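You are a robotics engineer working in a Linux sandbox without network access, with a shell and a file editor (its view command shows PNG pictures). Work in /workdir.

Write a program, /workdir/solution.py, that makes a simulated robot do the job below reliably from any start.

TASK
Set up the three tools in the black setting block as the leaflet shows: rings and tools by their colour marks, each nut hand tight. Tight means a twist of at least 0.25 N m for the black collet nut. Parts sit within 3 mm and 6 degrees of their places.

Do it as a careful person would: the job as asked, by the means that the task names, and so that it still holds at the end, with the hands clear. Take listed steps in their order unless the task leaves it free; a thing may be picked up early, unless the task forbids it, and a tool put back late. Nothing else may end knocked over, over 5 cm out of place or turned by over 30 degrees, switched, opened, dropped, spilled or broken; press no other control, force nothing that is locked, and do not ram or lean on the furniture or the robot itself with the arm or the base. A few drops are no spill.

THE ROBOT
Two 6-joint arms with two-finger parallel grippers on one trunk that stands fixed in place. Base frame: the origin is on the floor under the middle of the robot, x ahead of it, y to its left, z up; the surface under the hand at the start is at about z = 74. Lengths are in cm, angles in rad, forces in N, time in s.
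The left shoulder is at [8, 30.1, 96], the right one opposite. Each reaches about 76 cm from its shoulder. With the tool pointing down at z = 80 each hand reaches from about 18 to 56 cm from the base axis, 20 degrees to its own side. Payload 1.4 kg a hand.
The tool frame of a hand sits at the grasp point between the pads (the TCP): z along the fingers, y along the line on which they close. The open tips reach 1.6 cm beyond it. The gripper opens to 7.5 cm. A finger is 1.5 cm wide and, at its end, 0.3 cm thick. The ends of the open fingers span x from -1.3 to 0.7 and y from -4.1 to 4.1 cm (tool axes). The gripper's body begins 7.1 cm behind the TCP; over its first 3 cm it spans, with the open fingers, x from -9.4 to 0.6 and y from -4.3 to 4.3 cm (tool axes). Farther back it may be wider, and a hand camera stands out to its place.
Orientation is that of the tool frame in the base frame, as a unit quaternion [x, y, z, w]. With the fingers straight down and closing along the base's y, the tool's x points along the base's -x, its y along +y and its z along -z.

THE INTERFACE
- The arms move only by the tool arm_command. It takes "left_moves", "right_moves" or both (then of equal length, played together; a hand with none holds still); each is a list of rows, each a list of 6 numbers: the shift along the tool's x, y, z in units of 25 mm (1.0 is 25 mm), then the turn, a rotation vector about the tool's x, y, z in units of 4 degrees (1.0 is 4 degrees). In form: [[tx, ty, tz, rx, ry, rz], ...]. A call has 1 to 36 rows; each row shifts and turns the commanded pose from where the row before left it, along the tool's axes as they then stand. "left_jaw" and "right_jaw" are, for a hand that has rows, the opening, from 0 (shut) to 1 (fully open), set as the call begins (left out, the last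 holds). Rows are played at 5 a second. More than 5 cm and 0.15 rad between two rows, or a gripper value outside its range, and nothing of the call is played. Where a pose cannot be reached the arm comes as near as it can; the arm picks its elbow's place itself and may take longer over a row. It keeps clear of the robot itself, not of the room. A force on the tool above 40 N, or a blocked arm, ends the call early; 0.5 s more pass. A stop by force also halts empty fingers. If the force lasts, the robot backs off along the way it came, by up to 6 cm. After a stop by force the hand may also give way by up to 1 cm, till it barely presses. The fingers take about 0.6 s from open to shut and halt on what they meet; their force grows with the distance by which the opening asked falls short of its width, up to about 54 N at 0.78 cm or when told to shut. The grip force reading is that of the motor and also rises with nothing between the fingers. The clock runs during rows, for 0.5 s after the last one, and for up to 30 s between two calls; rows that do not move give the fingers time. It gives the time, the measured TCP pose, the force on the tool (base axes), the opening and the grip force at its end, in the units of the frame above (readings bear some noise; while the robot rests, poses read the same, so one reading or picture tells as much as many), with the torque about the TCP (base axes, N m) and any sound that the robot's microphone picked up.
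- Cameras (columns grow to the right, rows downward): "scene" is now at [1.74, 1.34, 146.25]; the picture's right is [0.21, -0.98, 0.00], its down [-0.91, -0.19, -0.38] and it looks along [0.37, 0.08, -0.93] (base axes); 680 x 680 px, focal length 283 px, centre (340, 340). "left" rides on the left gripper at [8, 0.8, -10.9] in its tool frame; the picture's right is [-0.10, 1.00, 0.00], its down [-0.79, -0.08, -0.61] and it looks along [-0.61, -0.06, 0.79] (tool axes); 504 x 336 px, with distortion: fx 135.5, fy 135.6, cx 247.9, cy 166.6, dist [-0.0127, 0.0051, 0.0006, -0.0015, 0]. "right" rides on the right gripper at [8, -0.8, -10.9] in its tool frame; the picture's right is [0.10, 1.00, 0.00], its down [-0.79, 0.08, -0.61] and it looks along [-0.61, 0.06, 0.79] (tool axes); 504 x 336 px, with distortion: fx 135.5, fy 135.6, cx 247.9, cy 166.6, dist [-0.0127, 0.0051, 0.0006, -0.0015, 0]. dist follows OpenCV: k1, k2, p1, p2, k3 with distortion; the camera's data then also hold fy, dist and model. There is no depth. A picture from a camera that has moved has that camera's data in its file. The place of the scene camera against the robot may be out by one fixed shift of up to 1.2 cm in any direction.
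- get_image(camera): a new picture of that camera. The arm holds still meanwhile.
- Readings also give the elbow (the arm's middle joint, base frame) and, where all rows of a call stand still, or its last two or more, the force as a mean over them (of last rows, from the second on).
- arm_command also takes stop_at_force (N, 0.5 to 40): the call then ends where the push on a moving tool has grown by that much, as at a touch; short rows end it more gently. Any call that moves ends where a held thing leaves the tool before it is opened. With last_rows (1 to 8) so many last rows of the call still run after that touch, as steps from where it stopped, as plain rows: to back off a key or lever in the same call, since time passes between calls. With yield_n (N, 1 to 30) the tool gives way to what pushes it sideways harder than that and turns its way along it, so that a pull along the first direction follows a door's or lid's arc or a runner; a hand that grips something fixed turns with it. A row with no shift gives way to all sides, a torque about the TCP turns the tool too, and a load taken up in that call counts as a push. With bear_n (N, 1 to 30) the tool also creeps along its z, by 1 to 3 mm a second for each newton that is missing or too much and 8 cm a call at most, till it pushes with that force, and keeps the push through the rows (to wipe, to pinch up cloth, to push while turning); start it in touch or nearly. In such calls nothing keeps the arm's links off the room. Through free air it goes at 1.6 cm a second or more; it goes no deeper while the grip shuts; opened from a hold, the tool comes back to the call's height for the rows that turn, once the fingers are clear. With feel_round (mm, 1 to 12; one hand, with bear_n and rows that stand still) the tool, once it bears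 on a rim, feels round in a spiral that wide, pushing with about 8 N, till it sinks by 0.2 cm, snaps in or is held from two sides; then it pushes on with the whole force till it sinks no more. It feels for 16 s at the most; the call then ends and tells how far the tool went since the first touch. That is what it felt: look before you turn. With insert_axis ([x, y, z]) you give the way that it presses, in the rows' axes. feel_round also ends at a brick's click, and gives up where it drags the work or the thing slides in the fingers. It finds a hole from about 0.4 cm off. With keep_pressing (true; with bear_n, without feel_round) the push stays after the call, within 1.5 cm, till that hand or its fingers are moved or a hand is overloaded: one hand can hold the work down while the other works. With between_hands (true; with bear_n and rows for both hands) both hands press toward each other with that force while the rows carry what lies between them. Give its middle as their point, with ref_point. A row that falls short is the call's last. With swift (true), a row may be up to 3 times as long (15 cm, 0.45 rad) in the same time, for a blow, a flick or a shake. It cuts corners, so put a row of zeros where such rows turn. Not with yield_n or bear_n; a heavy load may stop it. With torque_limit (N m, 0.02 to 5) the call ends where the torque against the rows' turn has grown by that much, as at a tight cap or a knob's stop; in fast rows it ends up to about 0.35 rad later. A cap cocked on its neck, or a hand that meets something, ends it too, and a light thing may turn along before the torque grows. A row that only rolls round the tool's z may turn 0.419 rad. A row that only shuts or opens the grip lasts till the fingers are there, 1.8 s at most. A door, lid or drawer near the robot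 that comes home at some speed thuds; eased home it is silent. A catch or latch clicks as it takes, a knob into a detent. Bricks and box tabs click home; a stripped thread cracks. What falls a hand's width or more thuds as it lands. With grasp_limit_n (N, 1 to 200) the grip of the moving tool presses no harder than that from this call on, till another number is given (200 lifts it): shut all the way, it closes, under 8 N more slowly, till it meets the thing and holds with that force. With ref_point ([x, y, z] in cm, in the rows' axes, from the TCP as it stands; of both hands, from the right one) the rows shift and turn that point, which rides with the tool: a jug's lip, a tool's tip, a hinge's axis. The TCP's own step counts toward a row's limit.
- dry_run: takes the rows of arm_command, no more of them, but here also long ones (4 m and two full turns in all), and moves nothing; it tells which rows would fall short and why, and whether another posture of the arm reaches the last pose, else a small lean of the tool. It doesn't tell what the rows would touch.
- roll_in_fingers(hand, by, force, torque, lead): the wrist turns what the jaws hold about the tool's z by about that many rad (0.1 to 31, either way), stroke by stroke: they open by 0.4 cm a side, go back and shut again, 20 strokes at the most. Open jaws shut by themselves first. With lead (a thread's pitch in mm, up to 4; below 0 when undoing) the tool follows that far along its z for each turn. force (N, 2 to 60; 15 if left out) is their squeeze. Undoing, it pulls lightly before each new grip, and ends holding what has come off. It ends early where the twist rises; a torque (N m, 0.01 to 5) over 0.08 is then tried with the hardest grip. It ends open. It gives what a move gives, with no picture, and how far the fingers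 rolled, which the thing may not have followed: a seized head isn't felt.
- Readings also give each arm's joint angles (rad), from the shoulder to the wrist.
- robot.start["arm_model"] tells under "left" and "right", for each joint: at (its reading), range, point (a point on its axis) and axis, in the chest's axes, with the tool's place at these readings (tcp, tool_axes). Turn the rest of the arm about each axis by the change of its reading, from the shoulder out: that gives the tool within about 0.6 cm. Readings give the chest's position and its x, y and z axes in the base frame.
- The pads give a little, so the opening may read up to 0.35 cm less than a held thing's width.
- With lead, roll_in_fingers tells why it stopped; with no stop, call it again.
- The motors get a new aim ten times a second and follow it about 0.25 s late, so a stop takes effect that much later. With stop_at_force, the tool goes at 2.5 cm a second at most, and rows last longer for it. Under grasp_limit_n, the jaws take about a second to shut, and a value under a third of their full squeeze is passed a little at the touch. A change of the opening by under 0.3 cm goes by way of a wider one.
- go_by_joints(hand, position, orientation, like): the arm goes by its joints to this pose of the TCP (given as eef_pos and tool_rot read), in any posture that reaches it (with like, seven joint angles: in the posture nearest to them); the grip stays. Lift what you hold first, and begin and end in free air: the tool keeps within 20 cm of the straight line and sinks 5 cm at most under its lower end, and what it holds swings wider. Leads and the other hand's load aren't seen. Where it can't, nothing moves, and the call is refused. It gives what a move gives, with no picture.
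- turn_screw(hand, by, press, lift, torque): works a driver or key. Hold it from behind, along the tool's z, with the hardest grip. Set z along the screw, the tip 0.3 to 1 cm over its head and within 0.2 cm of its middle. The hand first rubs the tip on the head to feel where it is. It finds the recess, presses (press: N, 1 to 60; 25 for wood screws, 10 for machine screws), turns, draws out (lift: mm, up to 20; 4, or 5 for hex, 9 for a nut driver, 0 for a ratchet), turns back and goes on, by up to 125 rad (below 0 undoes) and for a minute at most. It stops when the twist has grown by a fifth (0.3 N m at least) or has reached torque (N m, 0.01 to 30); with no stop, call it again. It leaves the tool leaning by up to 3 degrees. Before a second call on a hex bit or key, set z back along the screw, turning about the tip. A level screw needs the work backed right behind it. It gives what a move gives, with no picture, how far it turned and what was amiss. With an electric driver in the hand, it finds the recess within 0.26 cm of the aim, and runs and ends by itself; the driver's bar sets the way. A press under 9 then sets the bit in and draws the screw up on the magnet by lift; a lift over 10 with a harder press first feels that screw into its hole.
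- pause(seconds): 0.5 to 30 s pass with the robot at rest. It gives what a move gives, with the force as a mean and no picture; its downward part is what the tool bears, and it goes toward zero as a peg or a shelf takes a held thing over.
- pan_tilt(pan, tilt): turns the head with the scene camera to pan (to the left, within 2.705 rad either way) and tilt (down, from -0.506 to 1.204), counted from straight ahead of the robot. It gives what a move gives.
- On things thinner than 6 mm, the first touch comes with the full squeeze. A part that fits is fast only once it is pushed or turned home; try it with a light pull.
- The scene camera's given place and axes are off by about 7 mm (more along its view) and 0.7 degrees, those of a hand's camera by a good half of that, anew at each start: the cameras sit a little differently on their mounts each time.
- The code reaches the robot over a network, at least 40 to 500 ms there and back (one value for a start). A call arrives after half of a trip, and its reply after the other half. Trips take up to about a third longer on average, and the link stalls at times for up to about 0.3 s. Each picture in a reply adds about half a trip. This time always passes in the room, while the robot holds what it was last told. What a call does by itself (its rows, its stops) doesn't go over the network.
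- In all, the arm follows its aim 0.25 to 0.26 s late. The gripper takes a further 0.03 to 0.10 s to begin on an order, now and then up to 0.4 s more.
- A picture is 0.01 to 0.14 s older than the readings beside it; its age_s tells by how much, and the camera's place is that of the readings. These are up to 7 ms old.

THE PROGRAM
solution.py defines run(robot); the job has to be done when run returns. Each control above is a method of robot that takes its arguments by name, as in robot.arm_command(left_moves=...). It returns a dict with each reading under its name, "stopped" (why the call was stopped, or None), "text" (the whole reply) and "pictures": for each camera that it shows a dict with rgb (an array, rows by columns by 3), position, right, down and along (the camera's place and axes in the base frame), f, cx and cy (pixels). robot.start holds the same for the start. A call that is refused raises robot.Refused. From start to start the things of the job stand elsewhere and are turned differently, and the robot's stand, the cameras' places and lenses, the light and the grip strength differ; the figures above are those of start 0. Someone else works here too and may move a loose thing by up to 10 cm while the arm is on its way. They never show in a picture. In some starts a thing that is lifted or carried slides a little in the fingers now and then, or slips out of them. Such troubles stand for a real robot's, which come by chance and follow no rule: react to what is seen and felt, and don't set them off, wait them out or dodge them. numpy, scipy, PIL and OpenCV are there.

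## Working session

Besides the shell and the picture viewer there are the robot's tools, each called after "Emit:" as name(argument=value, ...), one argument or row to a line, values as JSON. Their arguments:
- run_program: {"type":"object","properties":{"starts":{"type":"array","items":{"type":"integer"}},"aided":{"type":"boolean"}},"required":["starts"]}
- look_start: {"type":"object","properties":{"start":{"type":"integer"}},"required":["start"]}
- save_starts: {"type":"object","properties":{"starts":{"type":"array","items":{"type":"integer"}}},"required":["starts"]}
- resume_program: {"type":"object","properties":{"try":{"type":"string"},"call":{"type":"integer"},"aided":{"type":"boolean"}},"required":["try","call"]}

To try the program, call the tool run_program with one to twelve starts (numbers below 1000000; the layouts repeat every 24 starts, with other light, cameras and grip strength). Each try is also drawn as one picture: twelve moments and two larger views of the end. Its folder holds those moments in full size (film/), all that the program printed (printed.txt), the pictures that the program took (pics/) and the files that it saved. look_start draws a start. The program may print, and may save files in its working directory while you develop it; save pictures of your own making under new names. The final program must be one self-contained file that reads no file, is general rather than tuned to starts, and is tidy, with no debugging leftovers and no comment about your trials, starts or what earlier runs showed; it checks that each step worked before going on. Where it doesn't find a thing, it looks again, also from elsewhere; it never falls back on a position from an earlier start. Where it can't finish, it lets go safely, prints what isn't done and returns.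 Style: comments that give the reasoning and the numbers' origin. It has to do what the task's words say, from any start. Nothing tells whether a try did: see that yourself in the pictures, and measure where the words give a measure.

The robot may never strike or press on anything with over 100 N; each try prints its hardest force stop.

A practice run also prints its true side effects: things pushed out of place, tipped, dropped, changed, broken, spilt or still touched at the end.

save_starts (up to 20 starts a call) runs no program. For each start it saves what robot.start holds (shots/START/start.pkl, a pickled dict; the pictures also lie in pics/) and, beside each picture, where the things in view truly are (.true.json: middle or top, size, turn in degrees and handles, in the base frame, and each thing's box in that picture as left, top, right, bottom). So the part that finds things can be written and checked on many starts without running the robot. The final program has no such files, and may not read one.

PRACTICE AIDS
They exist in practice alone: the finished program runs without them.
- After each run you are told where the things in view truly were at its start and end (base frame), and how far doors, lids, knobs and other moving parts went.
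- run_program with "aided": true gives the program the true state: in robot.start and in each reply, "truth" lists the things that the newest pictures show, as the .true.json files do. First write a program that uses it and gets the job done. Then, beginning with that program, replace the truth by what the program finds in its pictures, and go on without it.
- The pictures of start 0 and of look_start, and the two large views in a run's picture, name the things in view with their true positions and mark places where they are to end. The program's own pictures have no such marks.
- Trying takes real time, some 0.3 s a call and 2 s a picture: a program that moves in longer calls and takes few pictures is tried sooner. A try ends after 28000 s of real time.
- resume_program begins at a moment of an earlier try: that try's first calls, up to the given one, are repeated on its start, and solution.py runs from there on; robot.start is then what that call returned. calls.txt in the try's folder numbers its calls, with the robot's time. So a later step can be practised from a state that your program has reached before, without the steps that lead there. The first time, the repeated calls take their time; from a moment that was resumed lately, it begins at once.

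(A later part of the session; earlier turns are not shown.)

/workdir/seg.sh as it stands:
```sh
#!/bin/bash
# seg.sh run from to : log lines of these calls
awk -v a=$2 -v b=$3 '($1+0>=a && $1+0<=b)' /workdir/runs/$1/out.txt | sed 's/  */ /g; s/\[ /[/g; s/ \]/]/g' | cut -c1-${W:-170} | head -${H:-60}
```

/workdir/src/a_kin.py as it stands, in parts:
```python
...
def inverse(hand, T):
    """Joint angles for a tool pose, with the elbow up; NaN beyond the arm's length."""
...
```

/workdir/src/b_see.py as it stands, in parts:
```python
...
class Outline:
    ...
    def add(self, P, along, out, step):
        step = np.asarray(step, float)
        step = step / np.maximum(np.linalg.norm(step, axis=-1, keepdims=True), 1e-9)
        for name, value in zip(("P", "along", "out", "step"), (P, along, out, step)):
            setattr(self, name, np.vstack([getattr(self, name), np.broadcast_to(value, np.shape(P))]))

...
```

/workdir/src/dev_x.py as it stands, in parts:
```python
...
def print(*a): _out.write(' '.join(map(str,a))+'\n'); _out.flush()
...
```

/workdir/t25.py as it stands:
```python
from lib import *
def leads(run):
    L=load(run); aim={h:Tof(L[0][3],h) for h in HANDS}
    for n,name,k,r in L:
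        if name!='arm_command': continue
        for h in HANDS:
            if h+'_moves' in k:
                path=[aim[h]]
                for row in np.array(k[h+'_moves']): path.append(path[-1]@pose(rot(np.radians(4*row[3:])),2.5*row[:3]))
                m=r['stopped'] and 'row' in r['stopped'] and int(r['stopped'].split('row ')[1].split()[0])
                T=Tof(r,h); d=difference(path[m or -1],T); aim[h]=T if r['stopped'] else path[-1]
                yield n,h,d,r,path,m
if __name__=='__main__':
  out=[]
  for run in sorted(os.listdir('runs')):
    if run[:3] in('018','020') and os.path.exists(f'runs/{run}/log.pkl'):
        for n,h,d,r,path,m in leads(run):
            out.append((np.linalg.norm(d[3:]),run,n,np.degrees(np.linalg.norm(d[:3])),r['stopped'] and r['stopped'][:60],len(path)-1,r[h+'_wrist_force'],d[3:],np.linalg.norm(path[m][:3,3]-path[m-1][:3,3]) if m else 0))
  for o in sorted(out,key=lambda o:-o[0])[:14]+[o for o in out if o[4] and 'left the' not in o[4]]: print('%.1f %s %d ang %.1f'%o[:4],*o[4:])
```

```bash
cd /workdir && cat > t26.py <<'EOF'
from t25 import *
out=[]
for run in sorted(os.listdir('runs')):
    if run[:3] in('018','020') and os.path.exists(f'runs/{run}/log.pkl'):
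        for n,h,d,r,path,m in leads(run):
            if run=='020_start56' and n>196 or run=='020_start48' and n>459: break
            out.append((np.linalg.norm(d[3:]),run,n,np.degrees(np.linalg.norm(d[:3])),bool(m),np.degrees(inverse(h,path[m or -1])-qof(r,h)),np.degrees(qof(r,h))))
seen=set()
for o in sorted(out,key=lambda o:-o[0])[:60]:
    if (o[1],o[2]//6) not in seen or o[4]: print('%.1f %s %d ang %.1f'%o[:4],o[4],o[5].round(1),o[6].round()); seen.add((o[1],o[2]//6))
EOF
python3 t26.py | head -24
```

```text
17.3 020_start49 92 ang 24.9 True [ -4.5  -2.8 -15.7  -4.7  -3.6   6.1] [ 63.   9. 112.   5.  95.  -2.]
14.7 020_start55 71 ang 21.3 True [ -0.5  -7.2  -2.4 -11.9  -0.5  -0.4] [-9. 69. 40. 24. 94.  1.]
14.6 020_start49 91 ang 21.4 True [  0.5  -6.7  -3.2 -11.6  -2.4   0.5] [-26.  67.  50.  10.  63. -14.]
8.6 018_start35 45 ang 11.6 False [-0.4 -4.1 -3.8 -3.7  0.2  0.3] [37. 63. 42. 34. 98. 12.]
8.4 020_start55 51 ang 11.2 False [-0.2 -4.2 -3.5 -3.7  0.1 -0.6] [  2.  62.  44.  33. 103.  13.]
8.4 018_start31 44 ang 11.3 False [ 0.  -4.5 -3.1 -3.8  0.4 -0.2] [  2.  62.  43.  33. 101.  10.]
7.9 018_start31 52 ang 11.2 False [ 0.3 -3.7 -3.6 -3.8 -1.3  0.1] [ 24.  52.  62.  27.  75. -21.]
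7.6 018_start31 69 ang 11.8 False [ 0.2 -3.6 -2.1 -6.2  0.6  1.1] [26. 51. 69. 17. 85. -8.]
7.6 018_start31 65 ang 11.7 False [ 0.3 -3.8 -1.9 -6.2  0.6  1.4] [ 25.  52.  68.  19.  81. -13.]
7.6 020_start56 71 ang 10.4 False [ 0.2 -4.5 -2.5 -3.4 -1.4  0.3] [  2.  58.  50.  36.  64. -34.]
7.6 020_start50 54 ang 10.8 False [ 0.2 -4.2 -2.9 -3.5  1.5  0.2] [  6.  62.  45.  40. 109.  21.]
7.2 018_start31 73 ang 9.9 False [-0.3 -3.5 -4.2 -2.3 -1.7  0.2] [ 21.  56.  49.  41.  65. -35.]
7.2 018_start31 58 ang 10.3 False [-0.4 -4.3 -1.8 -3.8 -1.5 -0.5] [ 24.  52.  62.  26.  74. -21.]
7.1 020_start51 75 ang 10.7 False [ 0.2 -4.5 -1.4 -5.  -0.5  0.4] [ 35.  61.  40.  44.  81. -17.]
6.7 020_start51 79 ang 10.2 False [ 0.2 -4.2 -1.1 -4.9 -0.2  0.2] [ 35.  61.  43.  40.  81. -17.]
6.5 020_start49 93 ang 14.3 True [  0.6  -4.    3.1 -13.3  -0.1   1.1] [ 64.  26. 122. -30.  94.   4.]
6.4 020_start55 75 ang 9.0 False [ 0.1 -3.7 -4.5  2.  -3.1  6.1] [ 36.  36. 109. -20.  89.  -4.]
6.3 020_start55 113 ang 10.2 False [-0.2 -5.2  0.4 -5.4  1.3 -0.1] [25. 58. 44. 48. 98. 18.]
6.2 020_start50 77 ang 9.2 False [ 0.2 -4.  -2.  -3.1 -0.1 -0.4] [28. 65. 38. 52. 90.  1.]
6.1 018_start35 54 ang 10.2 False [ 0.2 -3.4 -2.3 -4.5 -1.1  0.3] [ 13.  23. 111.   9.  71. -22.]
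6.0 020_start56 52 ang 9.2 False [ 0.2 -3.7 -1.2 -4.2  0.2  0.6] [43. 58. 42. 43. 86. -6.]
5.9 020_start55 364 ang 11.8 False [ 0.4  2.3  1.1  7.1 -3.3  3.8] [34. 59. 49. 29. 87. -5.]
5.9 020_start56 59 ang 9.5 False [ 0.1 -3.6 -0.8 -5.   0.3  0.7] [44. 60. 47. 39. 90. -0.]
5.8 020_start53 87 ang 8.6 False [ 0.1 -2.8 -3.1 -2.7 -0.7  0.3] [ 58.  59.  43.  48.  75. -23.]
```

```bash
cd /workdir && H=22 ./seg.sh 020_start53 128 160; echo; H=14 ./seg.sh 020_start56 154 170; echo; H=12 ./seg.sh 020_start55 164 182; echo;  H=12 ./seg.sh 020_start55 280 298
```

```text
 132 270.9 crept 4 [-0.14 0.1 -0.41]
 133 272.4 down cmd 3.30 foot [-0.09 -0.23 3.71] F [0.5 0.1 1.] true-est [0.09 0.03 -0.01] tilt 1/0
 134 274.1 down cmd 1.60 foot [-0.04 -0.2 2.43] F [0. 0.3 3.6] true-est [0.14 0. 0.07] tilt 1/0
 135 275.6 down cmd 1.00 foot [0.05 -0.22 2.38] F [0. 0. 5.4] true-est [0.06 0.02 0.02] tilt 2/0
 136 277.7 down cmd 2.98 foot [0.02 -0.23 3.3] F [-4. 1.5 -1.6] true-est [-0.02 -0.06 0.] tilt 3/0
 137 279.4 down cmd 1.60 foot [0.21 -0.35 2.46] F [0.4 -1. 3.9] true-est [0.1 -0.05 0.04] tilt 2/0
 138 280.9 down cmd 1.00 foot [0.31 -0.29 2.41] F [-0.7 0.5 6.1] true-est [-0. -0.11 0.09] tilt 3/1
 139 283.4 down cmd 3.01 foot [-0.18 -0.08 3.12] F [3.9 -3.3 -0.8] true-est [0.08 -0.02 0.08] tilt 4/0
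 140 285.1 down cmd 1.60 foot [-0.04 -0.12 2.15] F [-0.1 -1. 0.6] true-est [0.05 0.02 -0.05] tilt 4/0
 141 286.6 down cmd 1.00 foot [-0.12 -0.02 1.36] F [0.3 -0.1 1.] true-est [0.03 -0.08 0.04] tilt 4/0
 142 288.1 down cmd -0.10 foot [-0.17 -0.08 0.35] F [0. 1.1 1.4] true-est [0.07 -0.02 0.05] tilt 4/0
 146 292.5 PUT true-est [-0.1 0. 0.] tilt 0/0
 146 292.5 FETCH green ring [42.43 37.5 74.] left lean 36 head -30 cost 0.3 -> green
 149 300.3 seen score 0.72 moved [-0.22 0.11 0.] true-est [0.19 -0.11 0.] tilt 0/0
 150 302.3 at grasp [-0.13 0.06 -0.1]
 152 306.5 lifted op 5.17 true-est [0.22 -0.04 0.04] tilt 1/0
 155 314.7 inhand score 1.06 d [0. -0. -0.08] swing -0.1 true-est [0.23 -0.21 -0.04] tilt 0/0
 159 322.6 crept 3 [-0.01 -0.01 -0.11]
 160 324.1 down cmd 3.30 foot [-0.02 -0.22 3.87] F [1.3 -1. 1.6] true-est [0.33 -0.09 -0.17] tilt 0/0

 154 307.2 SURVEY origin [48.2 -10.6 74.] lacking [] lying [] cpu 21 mem 360
 154 307.2 FETCH red ring [41.67 12.68 74.] left lean 25 head -30 cost 0.1 -> red
 158 323.2 seen score 0.86 moved [-0.03 0.13 0.] true-est [0.05 -0.1 0.] tilt 0/0
 159 325.2 at grasp [-0.08 -0.11 0.04]
 161 329.3 lifted op 5.19 true-est [-0.1 -0.07 -0.17] tilt 1/1
 164 335.0 inhand score 1.37 d [0. -0. -0.01] swing -0.1 true-est [0.04 -0.08 -0.02] tilt 0/0
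 169 344.8 crept 4 [-0.19 -0.03 -0.12]
 170 346.2 down cmd 3.30 foot [0.03 -0. 3.59] F [1.3 -0.9 1.3] true-est [0.07 -0.1 0.01] tilt 0/0

 167 313.9 PUT true-est [-0.1 0. 0.] tilt 0/0
 167 313.9 FETCH yellow ring [50.78 16.95 74.] left lean 33 head -10 cost 0.1 -> yellow
 170 320.4 seen score 0.72 moved [-0.17 0.04 0.] true-est [0.09 0.02 0.] tilt 0/0
 171 322.3 at grasp [0.29 0.22 -0.03]
 173 326.3 crept 2 [0.12 0.02 -0.2]
 175 331.1 lifted op 5.16 true-est [0.09 0.21 -0.04] tilt 0/0
 178 337.4 inhand score 1.39 d [0. -0. -0.06] swing -0.1 true-est [0.02 -0.07 0.13] tilt 2/2

 281 515.9 PUT true-est [-0.1 0. 0.] tilt 0/0
 281 515.9 FETCH green ring [42.46 40.63 74.] left lean 45 head 20 cost 0.2 -> green
 284 523.9 seen score 0.86 moved [-0.3 -0.13 0.] true-est [0.24 0.2 0.] tilt 0/0
 285 525.9 at grasp [0.21 -0.5 -0.28]
 288 531.9 crept 3 [0.14 0.13 0.05]
 290 537.0 lifted op 5.16 true-est [0.3 0.11 -0.06] tilt 0/0
 293 545.4 inhand score 1.67 d [0.08 -0.07 -0.09] swing -3.1 true-est [0.01 -0.04 0.11] tilt 1/1
 298 555.7 crept 4 [0.11 0.09 -0.08]
```

```bash
cd /workdir
H=16 ./seg.sh 020_start53 160 182; echo; H=14 ./seg.sh 020_start56 170 190; echo; H=14 ./seg.sh 020_start55 179 200; echo;  H=12 ./seg.sh 020_start55 298 316
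```

```text
 160 324.1 down cmd 3.30 foot [-0.02 -0.22 3.87] F [1.3 -1. 1.6] true-est [0.33 -0.09 -0.17] tilt 0/0
 161 325.6 down cmd 2.70 foot [0.06 -0.18 3.34] F [-1.3 -0.4 1.4] true-est [0.24 -0.12 -0.04] tilt 0/0
 162 327.1 down cmd 1.60 foot [0.16 -0.19 2.72] F [0.9 0.2 4.4] true-est [0.24 -0.12 -0.12] tilt 1/1
 163 328.6 down cmd 1.00 foot [0.15 -0.16 2.54] F [-1.2 1.8 5.8] true-est [0.25 -0.14 -0.04] tilt 3/1
 164 330.9 down cmd 3.14 foot [0.14 -0.27 3.74] F [-5.1 4.1 -0.6] true-est [0.27 -0.04 -0.04] tilt 3/1
 165 332.6 down cmd 1.60 foot [0.07 -0.18 2.53] F [1.6 -1.1 5.1] true-est [0.23 -0.12 -0.03] tilt 4/0
 166 333.9 down cmd 1.00 foot [0.12 -0.22 2.52] F [2.4 0. 7.2] true-est [0.18 -0.08 -0.02] tilt 5/0
 167 336.2 down cmd 3.12 foot [-0.24 -0.06 3.13] F [4.5 -3.2 -0.6] true-est [0.24 -0.14 -0.13] tilt 5/0
 168 337.9 down cmd 1.60 foot [-0.04 0.02 2.42] F [0.9 -0.5 1.6] true-est [0.24 -0.13 -0.02] tilt 5/1
 169 339.1 down cmd 1.00 foot [-0.02 -0.13 2.24] F [0.6 -1.8 3.7] true-est [0.22 -0.08 -0.04] tilt 10/1
 170 341.2 down cmd 2.84 foot [0.19 0.11 3.35] F [-4.9 3.2 -0.5] true-est [0.22 -0.02 -0.05] tilt 11/0
 171 342.9 down cmd 1.60 foot [0.2 0.04 2.67] F [-4.1 2.1 1.6] true-est [0.2 -0.05 0.03] tilt 11/1
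 172 344.4 down cmd 1.00 foot [0.15 -0.07 2.3] F [1.4 -1.1 4.7] true-est [0.15 -0.14 0.] tilt 11/1
 173 346.5 down cmd 2.90 foot [-0.06 -0.27 3.34] F [-3.5 3.8 -0.4] true-est [0.16 -0.14 -0.04] tilt 11/0
 174 348.2 down cmd 1.60 foot [0.01 -0.26 2.41] F [-0.7 1.6 2.] true-est [0.09 -0.05 -0.11] tilt 11/1
 175 349.5 down cmd 1.00 foot [-0.01 -0.19 2.23] F [0.8 0.7 3.8] true-est [0.21 -0.11 -0.03] tilt 11/0

 170 346.2 down cmd 3.30 foot [0.03 -0. 3.59] F [1.3 -0.9 1.3] true-est [0.07 -0.1 0.01] tilt 0/0
 171 347.9 down cmd 1.60 foot [0.01 -0.09 2.5] F [-0.2 0.2 1.5] true-est [0.09 -0.01 -0.] tilt 0/1
 172 349.2 down cmd 1.00 foot [-0. -0.1 2.45] F [-1.3 1.7 5.] true-est [0.11 -0. 0.05] tilt 0/1
 173 351.4 down cmd 3.05 foot [0.21 -0.05 3.43] F [-3.5 2.1 -1.2] true-est [0. -0.15 -0.03] tilt 0/1
 174 353.1 down cmd 1.60 foot [0.32 -0.14 2.57] F [-2.5 0.3 2.5] true-est [0.09 -0.06 0.03] tilt 0/1
 175 354.3 down cmd 1.00 foot [0.32 -0.17 2.55] F [1.3 -1.2 5.6] true-est [0.09 -0.03 0.05] tilt 1/1
 176 356.8 down cmd 3.15 foot [-0.13 0.25 3.17] F [3.5 -2.9 -0.3] true-est [0.03 -0.04 -0.07] tilt 2/0
 177 358.4 down cmd 1.60 foot [0.15 0.07 2.56] F [0. -0.7 2.5] true-est [0.16 -0.07 0.04] tilt 1/1
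 178 359.9 down cmd 1.00 foot [0.28 0.04 2.54] F [-0.2 0.6 5.4] true-est [0.14 -0.05 0.06] tilt 0/1
 179 362.1 down cmd 3.14 foot [0.11 0.32 3.52] F [-3.8 1.5 -0.6] true-est [-0.01 -0.12 -0.12] tilt 1/0
 180 363.8 down cmd 1.60 foot [0.34 0.1 2.57] F [-1.1 1.2 3.1] true-est [0.07 -0.1 0.03] tilt 1/1
 181 365.2 down cmd 1.00 foot [0.31 0.15 2.41] F [-1.4 1.4 5.1] true-est [0.1 -0.15 0.19] tilt 1/1
 182 367.8 down cmd 3.01 foot [-0.1 0.01 3.05] F [-5.8 4.4 -2.] true-est [0. -0.11 0.05] tilt 2/1
 183 369.4 down cmd 1.60 foot [0.07 -0.13 2.49] F [3. -2.5 3.6] true-est [0.04 -0.17 0.11] tilt 1/1

 183 346.9 crept 4 [-0.15 0.09 -0.05]
 184 348.3 down cmd 3.30 foot [0.04 -0. 3.01] F [-6.4 3.2 -0.8] true-est [0.05 0.21 -0.01] tilt 1/1
 185 349.9 down cmd 1.60 foot [0.4 0.08 2.45] F [-4. 1.6 3.2] true-est [-0. -0.07 0.15] tilt 0/0
 186 351.1 down cmd 1.00 foot [0.35 -0.03 2.45] F [-3. 0.9 5.9] true-est [0.05 0.03 0.15] tilt 0/0
 187 353.4 down cmd 3.05 foot [0.22 -0.11 2.9] F [9.2 -4.4 -0.9] true-est [0.07 0.21 0.] tilt 0/0
 188 355.0 down cmd 1.60 foot [0.38 0.06 2.41] F [-10.5 5.1 2.5] true-est [0.01 -0.06 0.19] tilt 0/0
 189 356.2 down cmd 1.00 foot [0.42 0.04 2.39] F [-6.1 3.2 5.6] true-est [-0.03 -0.04 0.21] tilt 0/0
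 190 358.6 down cmd 2.99 foot [-0.05 0.04 2.86] F [5.7 -2.3 -0.3] true-est [0.15 0.16 0.04] tilt 0/0
 191 360.2 down cmd 1.60 foot [0.4 0.1 2.53] F [-2.1 0.7 3.3] true-est [0. -0. 0.07] tilt 0/1
 192 361.5 down cmd 1.00 foot [0.37 0.1 2.41] F [-5.1 2.8 5.4] true-est [0.03 -0. 0.19] tilt 0/1
 193 363.7 down cmd 3.01 foot [-0.13 0.31 2.77] F [5.3 -3. -0.7] true-est [-0.08 -0.01 -0.07] tilt 2/1
 194 365.3 down cmd 1.60 foot [0.41 0.08 2.43] F [-3. 1.3 3.1] true-est [-0.01 -0.09 0.17] tilt 0/0
 195 366.5 down cmd 1.00 foot [0.48 0.11 2.45] F [-4.5 1.8 5.1] true-est [-0.08 -0.12 0.15] tilt 0/0
 196 368.9 down cmd 3.05 foot [0.15 0.05 2.75] F [5.8 -2.7 0.4] true-est [0.14 0.25 -0.05] tilt 1/1

 298 555.7 crept 4 [0.11 0.09 -0.08]
 299 557.1 down cmd 3.30 foot [-0.07 0.08 3.97] F [3.8 -2.2 0.4] true-est [0.07 0.12 -0.17] tilt 1/0
 300 558.5 down cmd 2.70 foot [0.28 0. 3.01] F [-3.1 2. 0.1] true-est [0.02 -0. -0.11] tilt 1/0
 301 559.9 down cmd 1.60 foot [0.34 -0.05 2.64] F [-2.1 1.9 4.4] true-est [0.07 0.05 -0.04] tilt 0/0
 302 561.3 down cmd 1.00 foot [0.52 0.05 2.59] F [-7.9 5.7 4.5] true-est [-0.12 -0.15 0.01] tilt 0/0
 303 563.5 down cmd 3.19 foot [-0.07 0.29 3.52] F [3. -1.1 -0.5] true-est [0.06 0.11 -0.12] tilt 1/1
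 304 565.1 down cmd 1.60 foot [0.43 -0.11 2.61] F [-7.7 4.3 3.3] true-est [0.07 0.11 -0.01] tilt 1/0
 305 566.6 down cmd 1.00 foot [0.44 -0.05 2.5] F [-6. 3.5 5.4] true-est [0.06 0.04 0.1] tilt 1/0
 306 569.0 down cmd 3.10 foot [0.01 0.26 3.91] F [7.3 -4. 0.2] true-est [-0.01 0.14 -0.11] tilt 1/0
 307 570.6 down cmd 1.60 foot [0.37 0.15 2.67] F [0.3 -0.7 4.] true-est [0.03 0.05 -0.07] tilt 0/0
 308 572.0 down cmd 1.00 foot [0.44 0.06 2.53] F [0.2 0.7 5.8] true-est [-0.04 0.04 0.07] tilt 0/0
 309 574.2 down cmd 3.13 foot [-0.19 0.36 3.67] F [7. -3.1 0.5] true-est [0.08 0.14 -0.07] tilt 1/1
```

```bash
cd /workdir && wc -l src/*.py dev_*.py mock*.py && cat src/g_rig.py
```

```text
   131 src/a_kin.py
   246 src/b_see.py
   193 src/c_arm.py
   242 src/d_parts.py
    19 src/dev_log.py
    83 src/dev_x.py
   183 src/e_bench.py
    30 src/exp1.py
    21 src/exp2.py
    25 src/exp3.py
    24 src/exp4.py
    20 src/exp5.py
    31 src/exp6.py
    20 src/exp7.py
    28 src/exp8.py
    21 src/exp9.py
   196 src/f_plan.py
   141 src/g_rig.py
   227 src/h_job.py
    93 mock.py
  1974 totalwc: 'dev_*.py': No such file or directory
```

```bash
cd /workdir && cat src/h_job.py
```

```text
# ---------------------------------------------------------------------------------------------
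# The job

THREAD = np.radians(1460)                     # a nut runs down 0.6 cm in this turn, after dropping 0.2 cm onto its thread
# The torque reading holds up to 0.15 N m of the joints' friction, so this leaves 0.4 for the 0.25 asked.
TIGHT = 0.55
# Where a part catches, it is tried again a little aside: along the view, which is the least sure way, and across it.
PECKS = ((0, 0), (0.2, 0), (-0.2, 0), (0, 0.2), (0, -0.2), (0.4, 0), (-0.4, 0))


class Job(Rig):
    def fetch(self, move):
        """Take the part. Returns False where it stands a little otherwise than planned for."""
        arm, part, shape = move.arm, move.part, move.part.shape
        self.travel(arm, raised(part.T @ move.grasp, shape.hover), shape.opening)
        self.creep(arm, raised(part.T @ move.grasp, shape.hover))
        T, score = settled(shape, part.T, [self.look(arm)], 0.35)
        if score < shape.sure:
            raise Trouble("the %s isn't where it was seen" % shape.name)
        d, part.T = difference(T, part.T), T
        if np.linalg.norm(d[3:]) > 1.0 or np.linalg.norm(d[:3]) > 0.25:
            return False
        G = part.T @ move.grasp
        self.go(arm, raised(G, shape.hover - 0.7), G)
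        if np.linalg.norm(difference(G, arm.true())[3:]) > 0.25:
            self.creep(arm, G, 0.2)
        self.wait(arm, 8, jaw=0, grasp_limit_n=shape.squeeze)
        if abs(arm.opening - shape.width) > 0.45:
            raise Trouble("the fingers missed the %s" % shape.name)
        arm.part, arm.hold, part.place = part, centred(inv(arm.true()) @ part.T), None
        arm.force = shape.weight * EZ
        self.go(arm, raised(G, shape.hover), step=1.0)
        return True

    def check_hold(self, arm):
        if abs(arm.opening - arm.part.shape.width) > 0.6:
            raise Trouble("the %s has slipped from the fingers" % arm.part.shape.name)

    def spin_for(self, arm, goal, place):
        """The goal, turned about its axis to where the arm puts down what it holds with the least strain."""
        shape = arm.part.shape
        goals = spun(goal, HEADINGS[list(spins(shape))])
        space = self.bench.space([arm.part] + (self.bench.stack(place) if place else []))
        costs = strain(arm, goals @ inv(arm.hold), rise_over(shape, goal), space, shape.opening)
        return costs.min(), goals[np.argmin(costs)]

    def bring(self, arm, goal, place):
        """Carry the part to over its goal, and see there how it lies in the fingers. Returns the goal's spin."""
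        shape, rise = arm.part.shape, rise_over(arm.part.shape, goal)
        for _ in range(3):
            self.check_hold(arm)
            cost, turned = self.spin_for(arm, goal, place)
            if np.isinf(cost):
                raise Trouble("the %s can't be put down as it is held" % shape.name)
            self.travel(arm, raised(turned @ inv(arm.hold), rise))
            self.creep(arm, raised(turned @ inv(arm.hold), rise))
            self.check_hold(arm)
            shot, before = self.look(arm), arm.hold
            arm.hold, score = in_hand(shape, arm.true(), arm.hold, shot)
            if np.linalg.norm(difference(arm.hold, before)[:3]) < 0.1:
                break
        return turned

    def sink(self, arm, T, goal, height, limit):
        """Lower the part to this height over its goal, and tell whether it got under the limit. The soft arm
        trails by up to 0.4 cm and presses only 8 N for each cm, so it is urged once before that is denied."""
        for urge in (0.0, 0.6):
            self.go(arm, raised(T, height - urge), step=0.6, free=False)
            self.check_hold(arm)
            if self.height_over(arm, goal) < limit:
                return True
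        return False

    def height_over(self, arm, goal):
        return (arm.true() @ arm.hold)[2, 3] - goal[2, 3]

    def lower(self, arm, goal, place):
        """Lower the part gate by gate. Where it catches, lift it and try a little aside, a chuck a little turned."""
        shape = arm.part.shape
        # The fingertips would reach the chuck's nose before a collet is home; it drops the last 0.5 cm.
        end = 0.5 if place and shape is COLLET else -0.1
        gates = [gate - shape.seat for gate in shape.gates] if place else [0.3]
        stages = [(gate - 0.7, gate - 0.25) for gate in gates if gate > end + 1] + [(end, end + (0.45 if place else 0.9))]
        along = arm.true()[:3, 1] @ about(2, np.pi / 2)
        stage, shift, turns = 0, np.zeros(3), iter((0.1, -0.1, 0.2, -0.2, 0.3, -0.3))
        for ahead, aside in PECKS:
            between_lugs = shape is CHUCK and stage > 0
            shift = shift if between_lugs else (ahead * along + aside * np.cross(EZ, along)) * (1, 1, 0)
            T = shifted(spun(goal, next(turns) if between_lugs else 0.0), shift) @ inv(arm.hold)
            if stage == 0:
                self.go(arm, raised(T, gates[0] + 0.6))
                self.creep(arm, raised(T, gates[0] + 0.4), 0.12)
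            else:
                self.go(arm, raised(arm.true(), 0.6), raised(T, self.height_over(arm, goal) + 0.6), step=0.5, free=False)
            while self.sink(arm, T, goal, *stages[stage]):
                stage += 1
                if stage == len(stages):
                    return
        self.go(arm, raised(arm.true(), rise_over(shape, goal) - self.height_over(arm, goal)), free=False)
        raise Trouble("the %s doesn't go home" % shape.name)

    def let_go(self, arm, goal, place):
        """Hand the weight over, let the arm's springs relax so that it doesn't jump, open, and rise."""
        part, arm.force = arm.part, np.zeros(3)
        self.go(arm, arm.true(), free=False)
        self.wait(arm, 3, jaw=part.shape.opening)
        arm.part, part.T, part.place = None, goal, place
        self.go(arm, raised(arm.true(), part.shape.hover))
        self.look(arm)

    def put(self, arm, goal, place):
        goal = self.bring(arm, goal, place)
        self.lower(arm, goal, place)
        self.let_go(arm, goal, place)

    def tighten(self, nut):
        """Run the nut down stroke by stroke, the hand circling it, then twist it tight."""
        stack = self.bench.stack(nut.place)
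        # Round a tool, the gripper's body clears the tip from a lean of 40 degrees on.
        leans = LEANS[(LEANS > 0.7) | (stack[-1] is nut)]
        arm, lean, first, last = best_stroke(self.arms, nut.T[:3, 3], self.bench.space(stack), leans[leans < 1.0])

        def grip(heading):
            sunk = 0.2 + 0.6 * min(nut.turned / THREAD, 1.0)
            return shifted(NUT.grasp(heading, lean), self.bench.seat(NUT, nut.place)[:3, 3] - sunk * EZ)

        def circle(start, end, pause, **options):
            headings = np.linspace(start, end, int(abs(end - start) / 0.125) + 2)[1:]
            self.play({arm: [arm.wanted] * pause + arm.route([grip(h) for h in headings] + [grip(end)])}, **options)

        def heading_now():
            return np.arctan2(-arm.true()[0, 1], arm.true()[1, 1])

        def torque():
            return self.reply[arm.hand + "_ft_torque"][2]

        back, start = pose(p=-5 * EZ), (first + last) / 2 + 0.25
        self.travel(arm, grip(start) @ back, NUT.opening)
        self.look(arm)
        self.go(arm, grip(start))
        snug, nut.tight = nut.tight, False
        while not nut.tight and nut.turned < 1.7 * THREAD:
            if snug:
                self.wait(arm, 5, jaw=0, grasp_limit_n=200)
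                for heading in start - 0.05 * np.arange(1, 15):         # the torque grows by 0.13 N m a step
                    self.play({arm: arm.route([grip(heading)] * 2)}, free=False)
                    nut.tight = torque() > TIGHT
                    if nut.tight:
                        break
            else:
                # 0.6 cm short of the nut's width gives some 40 N; a light push makes the thread catch.
                arm.force = (-1.0 if nut.turned else -3.0) * EZ
                circle(start, last, 4, jaw=NUT.width - 0.6, free=False, grasp_limit_n=200, torque_limit=0.35)
            if abs(arm.opening - NUT.width) > 0.45:
                raise Trouble("the fingers missed the nut")
            snug, arm.force = not snug and (self.reply["stopped"] or torque() > 0.3), np.zeros(3)
            nut.turned += start - heading_now()
            if snug or nut.tight:
                self.go(arm, nudged(arm.true(), np.r_[0.07 * EZ, 0, 0, 0]), free=False)     # unwind before opening
            start = (first + last) / 2 + 0.25 if snug or nut.tight else first
            circle(heading_now(), start, 3, jaw=NUT.opening)
        self.go(arm, grip(start) @ back)
        nut.T = shifted(self.bench.seat(NUT, nut.place), -0.8 * EZ)
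        if not nut.tight:
            raise Trouble("the %s nut doesn't get tight" % nut.place)

    def set_down(self, arm):
        """Put what the hand holds in the best free spot."""
        spots = Planner(self.bench, [arm], arm.part).stopovers()
        goal, place = min(spots, key=lambda spot: self.spin_for(arm, *spot)[0])
        self.put(arm, goal, place)

    def withdraw(self):
        """Empty the hands, and park them."""
        for arm in self.arms:
            if arm.part and arm.opening > 0.3:
                self.set_down(arm)
            if arm.part or arm.opening < OPEN - 0.5:
                lost, arm.part, arm.force = arm.part, None, np.zeros(3)
                self.bench.parts = [part for part in self.bench.parts if part is not lost]
                self.wait(arm, 3, jaw=min(arm.opening + 2, OPEN))
            self.park(arm)

    def do(self, step):
        """One step of the leaflet, for all three places."""
        for _ in range(12):
            for nut in self.bench.parts:
                if nut.shape is NUT and nut.place and not nut.tight:
                    self.tighten(nut)
            move = next_move(self.bench, self.arms, step)
            if move is None:
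                return
            if self.fetch(move):
                self.put(move.arm, move.goal, move.place)
        raise Trouble("the %ss don't get to their places" % step)

    def work(self):
        self.begin()
        self.survey()
        troubles = 0
        for step in STEPS:
            while True:
                try:
                    self.do(step)
                    break
                except Trouble as trouble:
                    print("Looking again:", trouble)
                    troubles += 1
                    if troubles > 12:
                        raise
                    self.withdraw()
                    self.survey(troubles)
        for nut in self.bench.parts:          # a collet chuck is tightened with the tool in: make sure of each
            if nut.shape is NUT:
                self.tighten(nut)


def run(robot):
    job = Job(robot)
    try:
        job.work()
        print("All three tools are set up.")
    except Trouble as trouble:
        print("Not finished:", trouble)
    job.withdraw()
```

```bash
cd /workdir && cat src/c_arm.py
```

```text
# ---------------------------------------------------------------------------------------------
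# The hands

OPEN = 7.5
# Edges of the left hand as its camera sees them (the right hand is the mirror image), triangulated at
# several openings: which finger (0: the motor behind them), two ends, the way out along y, points.
# A finger's y counts outward from its pad.
HAND_EDGES = ((-1, (0.58, 0.28, 1.20), (0.56, 0.60, -0.51), 1, 6), (-1, (0.59, 0.63, -1.07), (0.59, 2.17, -4.73), 1, 14),
              (1, (0.56, 0.31, 1.22), (0.57, 0.61, -0.48), 1, 6), (1, (0.57, 0.67, -1.06), (0.57, 1.83, -3.84), 1, 10),
              (-1, (-1.18, 0.0, 0.84), (-3.73, 0.12, -2.12), -1, 14), (1, (-1.15, 0.0, 0.84), (-3.64, 0.14, -2.02), -1, 14),
              (0, (-3.70, 2.65, -10.06), (-3.76, 2.72, -13.51), 1, 8), (0, (-3.76, -2.75, -10.09), (-3.73, -2.75, -13.52), -1, 8))
# A finger's sections from the tip back: z, how far it reaches along -x, its thickness. Its front is at x = 0.6.
FINGER = ((1.6, 0.9, 0.3), (0.4, 1.55, 0.45), (-0.8, 2.6, 0.7), (-2.0, 3.65, 1.1), (-3.3, 4.8, 1.65),
          (-4.6, 9.4, 2.2), (-6.0, 9.4, 2.9))


def hand_outline(hand, opening):
    outline = Outline()
    for finger, a, b, out, n in HAND_EDGES:
        mirror, slide = np.array([1, (finger or 1) * SIDE[hand], 1]), abs(finger) * opening / 2 * EY
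        outline.line((a + slide) * mirror, (b + slide) * mirror, n, out * EY * mirror, DARK)
    return outline


def hand_pieces(opening):
    """Corners of the convex pieces of a hand that its own camera sees, in tool axes."""
    pieces = [np.array([(x, s * (opening / 2 + y), z) for z, back, thick in FINGER[k:k + 2]
                        for x in (0.6, -back) for y in (0, thick)])
              for s in (1, -1) for k in range(len(FINGER) - 1)]
    for (x0, x1), half, (z0, z1) in (((-1.0, 0.6), 4.0, (-7.1, -5.8)), ((-9.4, 0.0), 4.4, (-8.5, -7.0)),
                                     ((-7.0, -2.5), 2.8, (-15.5, -8.5))):
        pieces.append(np.array([(x, y, z) for x in (x0, x1) for y in (-half, half) for z in (z0, z1)]))
    return pieces


def hand_balls(hand, opening):
    """Balls (x, y, z, radius) that enclose a hand and its wrist. Those behind the fingers are 0.5 cm oversize."""
    z, back, thick = np.array(FINGER)[::-1].T
    balls = [(9.0, 0.8 * SIDE[hand], -12.2, 2.5), (-CRANK, 0, -12.0, 4.3), (-CRANK, 0, -HAND, 5.5), (-CRANK, 0, -20.0, 5.5)]
    balls += [(x, 0, -12.5, 1.7) for x in (1.0, 3.5, 6.0)]
    balls += [(x, y, -7.4, 2.1) for x in (-8.0, -CRANK, -0.8) for y in (-3, 0, 3)]
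    for level in np.arange(1.35, -6.0, -0.7):
        reach, radius = np.interp(level, z, back), max(np.interp(level, z, thick) / 2, 0.25)
        balls += [(x, s * (opening / 2 + radius), level, radius) for s in (1, -1)
                  for x in np.linspace(0.6 - radius, radius - reach, int(reach / (radius + 0.6)) + 2)]
    return np.array(balls)


# ---------------------------------------------------------------------------------------------
# What an arm's readings truly mean

# Unknowns of one arm and their spread: six joint offsets, the backlash of six joints, and a turn and
# shift each of the shoulder and of the tool. The shoulder's shift takes up the scene camera's error too.
ARM_SPREAD = np.r_[[0.035] * 6, [0.002] * 6, [0.02] * 3, [1.5] * 3, [0.01] * 3, [0.2] * 3]
# What these leave unexplained is about 0.2 degrees and 0.7 mm at the tool, and changes with the posture.
LOCAL_SPREAD = np.r_[[0.0035] * 3, [0.07] * 3]
# Friction lets each joint rest this far behind its command (rad), measured by stepping to and fro.
PLAY = np.radians([0.25, 0.75, 0.7, 0.5, 0.45, 0.4])
STIFFNESS = np.array([80.0, 80.0, 80.0, 10.0, 10.0, 10.0])             # N m per rad, from the sag under a chuck


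def lever(point):
    """Carries a small turn and shift (see `nudged`) to a place that lies `point` away."""
    A = np.eye(6)
    A[3:, :3] = np.cross(np.eye(3), point).T
    return A


def between(A, B, step, turn):
    """Poses on the straight way from A (left out) to B."""
    d = difference(B, A)
    n = int(max(np.linalg.norm(d[3:]) / step, np.linalg.norm(d[:3]) / turn)) + 1
    return [nudged(A, d * k / n) for k in range(1, n + 1)]


def reading(reply, hand):
    return pose(Rotation.from_quat(reply[hand + "_tool_rot"]).as_matrix(), reply[hand + "_eef_pos"])


class Arm:
    def __init__(self, hand, start):
        self.hand = hand
        self.shoulder = pose(p=SHOULDER[hand])
        self.aim = reading(start, hand)
        self.mount = inv(self.aim) @ Shot(start["pictures"][hand]).C
        self.theta, self.covariance = np.zeros(24), np.diag(ARM_SPREAD ** 2)
        self.sightings = []
        self.way = np.zeros(6)                # -1 to 1: the way each joint last moved
        self.bias, self.play = np.zeros(6), PLAY.copy()
        self.force, self.exerted = np.zeros(3), np.zeros(3)             # asked of the hand, and so far ramped up
        self.part, self.hold = None, None     # what the hand holds, and its pose in tool axes
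        self.read(start)
        self.wanted, self.local, self.local_q = self.q, np.zeros(6), self.q

    def read(self, reply):
        self.q = np.delete(reply[self.hand + "_joint angles"], 2)       # the third reading is always zero
        self.opening = reply[self.hand + "_opening"]

    def commands(self, route):
        """Commanded poses for a route of wanted readings. Each joint is led by its play, its sag, and
        the stretch of its spring that gives the force asked of the hand."""
        poses = [self.aim]
        for q in route:
            self.way = np.clip(self.way + (q - self.wanted) / 0.0015, -1, 1)
            self.exerted += np.clip(self.force - self.exerted, -2.0, 2.0)      # 2 N a row keeps it gentle
            points, axes, T = chain(self.hand, q)
            stretch = np.cross(axes, T[:3, 3] - points) @ self.exerted / 100 / STIFFNESS
            target = forward(self.hand, np.clip(q + self.bias + self.play * self.way + stretch, Q_LOW, Q_HIGH))
            poses += between(poses[-1], target, 4.8, 0.145)             # just within a row's limits
            self.wanted = q
        return poses[1:]

    def route(self, poses):
        """The readings for a list of true poses."""
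        route, way, last = [], self.way, self.wanted
        for T in poses:
            q = self.joints(T, way)
            if not (np.all(q > Q_LOW) and np.all(q < Q_HIGH)):
                raise Trouble("a pose lies beyond the %s arm's reach" % self.hand)
            way = np.clip(way + (q - last) / 0.0015, -1, 1)
            last = self.joints(T, way)
            route.append(q if np.isnan(last).any() else last)
            last = route[-1]
        return route

    def feel_friction(self):
        """After a move in free air, put what each joint fell short down to its sag and its play."""
        short = (self.wanted - self.q) * (np.abs(self.way) > 0.99)
        self.bias += 0.75 * short
        self.play = np.clip(self.play + 0.15 * short * self.way, 0.4 * PLAY, 2 * PLAY)
        self.wanted = self.q

    def ends(self, theta):
        base = self.shoulder @ pose(rot(theta[12:15]), theta[15:18]) @ inv(self.shoulder)
        return base, pose(rot(theta[18:21]), theta[21:24])

    def model(self, q, way, theta):
        """The tool's true pose by the model, and how it changes with the unknowns."""
        points, axes, T = chain(self.hand, q + theta[:6] + theta[6:12] * way)
        base, tool = self.ends(theta)
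        T, points, axes = base @ T @ tool, apply(base, points), axes @ base[:3, :3].T
        joints = np.hstack([axes, np.cross(axes, T[:3, 3] - points)]).T
        return T, np.hstack([joints, joints * way, lever(T[:3, 3] - points[0]), np.kron(np.eye(2), T[:3, :3])])

    def local_at(self, q):
        """The last picture's leftover error holds for postures within about 0.4 rad of its own."""
        return self.local * np.exp(-np.sum((q - self.local_q) ** 2) / 0.4 ** 2)

    def true(self, q=None):
        q = self.q if q is None else q
        return nudged(self.model(q, self.way, self.theta)[0], self.local_at(q))

    def roughly(self, q):
        """True poses for a stack of readings, to within 2 mm."""
        base, tool = self.ends(self.theta)
        return base @ forward(self.hand, q + self.theta[:6]) @ tool

    def joints(self, T, way=0.0):
        """The readings at which the tool truly stands at T; NaN beyond the arm's length."""
        base, tool = self.ends(self.theta)
        offsets = self.theta[:6] + self.theta[6:12] * way
        q = inverse(self.hand, inv(base) @ T @ inv(tool)) - offsets
        if T.ndim == 2 and not np.isnan(q).any():
            q = inverse(self.hand, inv(base) @ nudged(T, -self.local_at(q)) @ inv(tool)) - offsets
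        return q

    def camera(self):
        """The belief about the camera's pose, and its covariance."""
        J, T = self.model(self.q, self.way, self.theta)[1], self.true()
        A = lever(T[:3, :3] @ self.mount[:3, 3])
        return T @ self.mount, A @ (J @ self.covariance @ J.T + np.diag((1.5 * LOCAL_SPREAD) ** 2)) @ A.T

    def learn(self, C, covariance):
        """Take in a measured camera pose, and fit the unknowns anew to all that has been measured."""
        T = C @ inv(self.mount)
        A = lever(T[:3, 3] - C[:3, 3])
        local = np.diag(LOCAL_SPREAD ** 2)
        self.sightings = self.sightings[:8] + self.sightings[8:][-50:]  # the first ones span the whole bench
        self.sightings.append((self.q, self.way.copy(), T, np.linalg.inv(A @ covariance @ A.T + local)))
        for _ in range(2):
            H, g = np.diag(ARM_SPREAD ** -2.0), -self.theta / ARM_SPREAD ** 2
            for k, (q, way, seen, information) in enumerate(self.sightings):
                predicted, J = self.model(q, way, self.theta)
                r = difference(seen, predicted)
                weight = 1 / (1 + r @ information @ r / 30) if len(self.sightings) > 8 else 1.0
                H += weight * J.T @ information @ J
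                g += weight * J.T @ information @ r
            self.covariance = np.linalg.inv(H)
            self.theta = self.theta + self.covariance @ g
        left_over = difference(T, self.model(self.q, self.way, self.theta)[0])
        self.local, self.local_q = local @ self.sightings[-1][3] @ left_over, self.q
```

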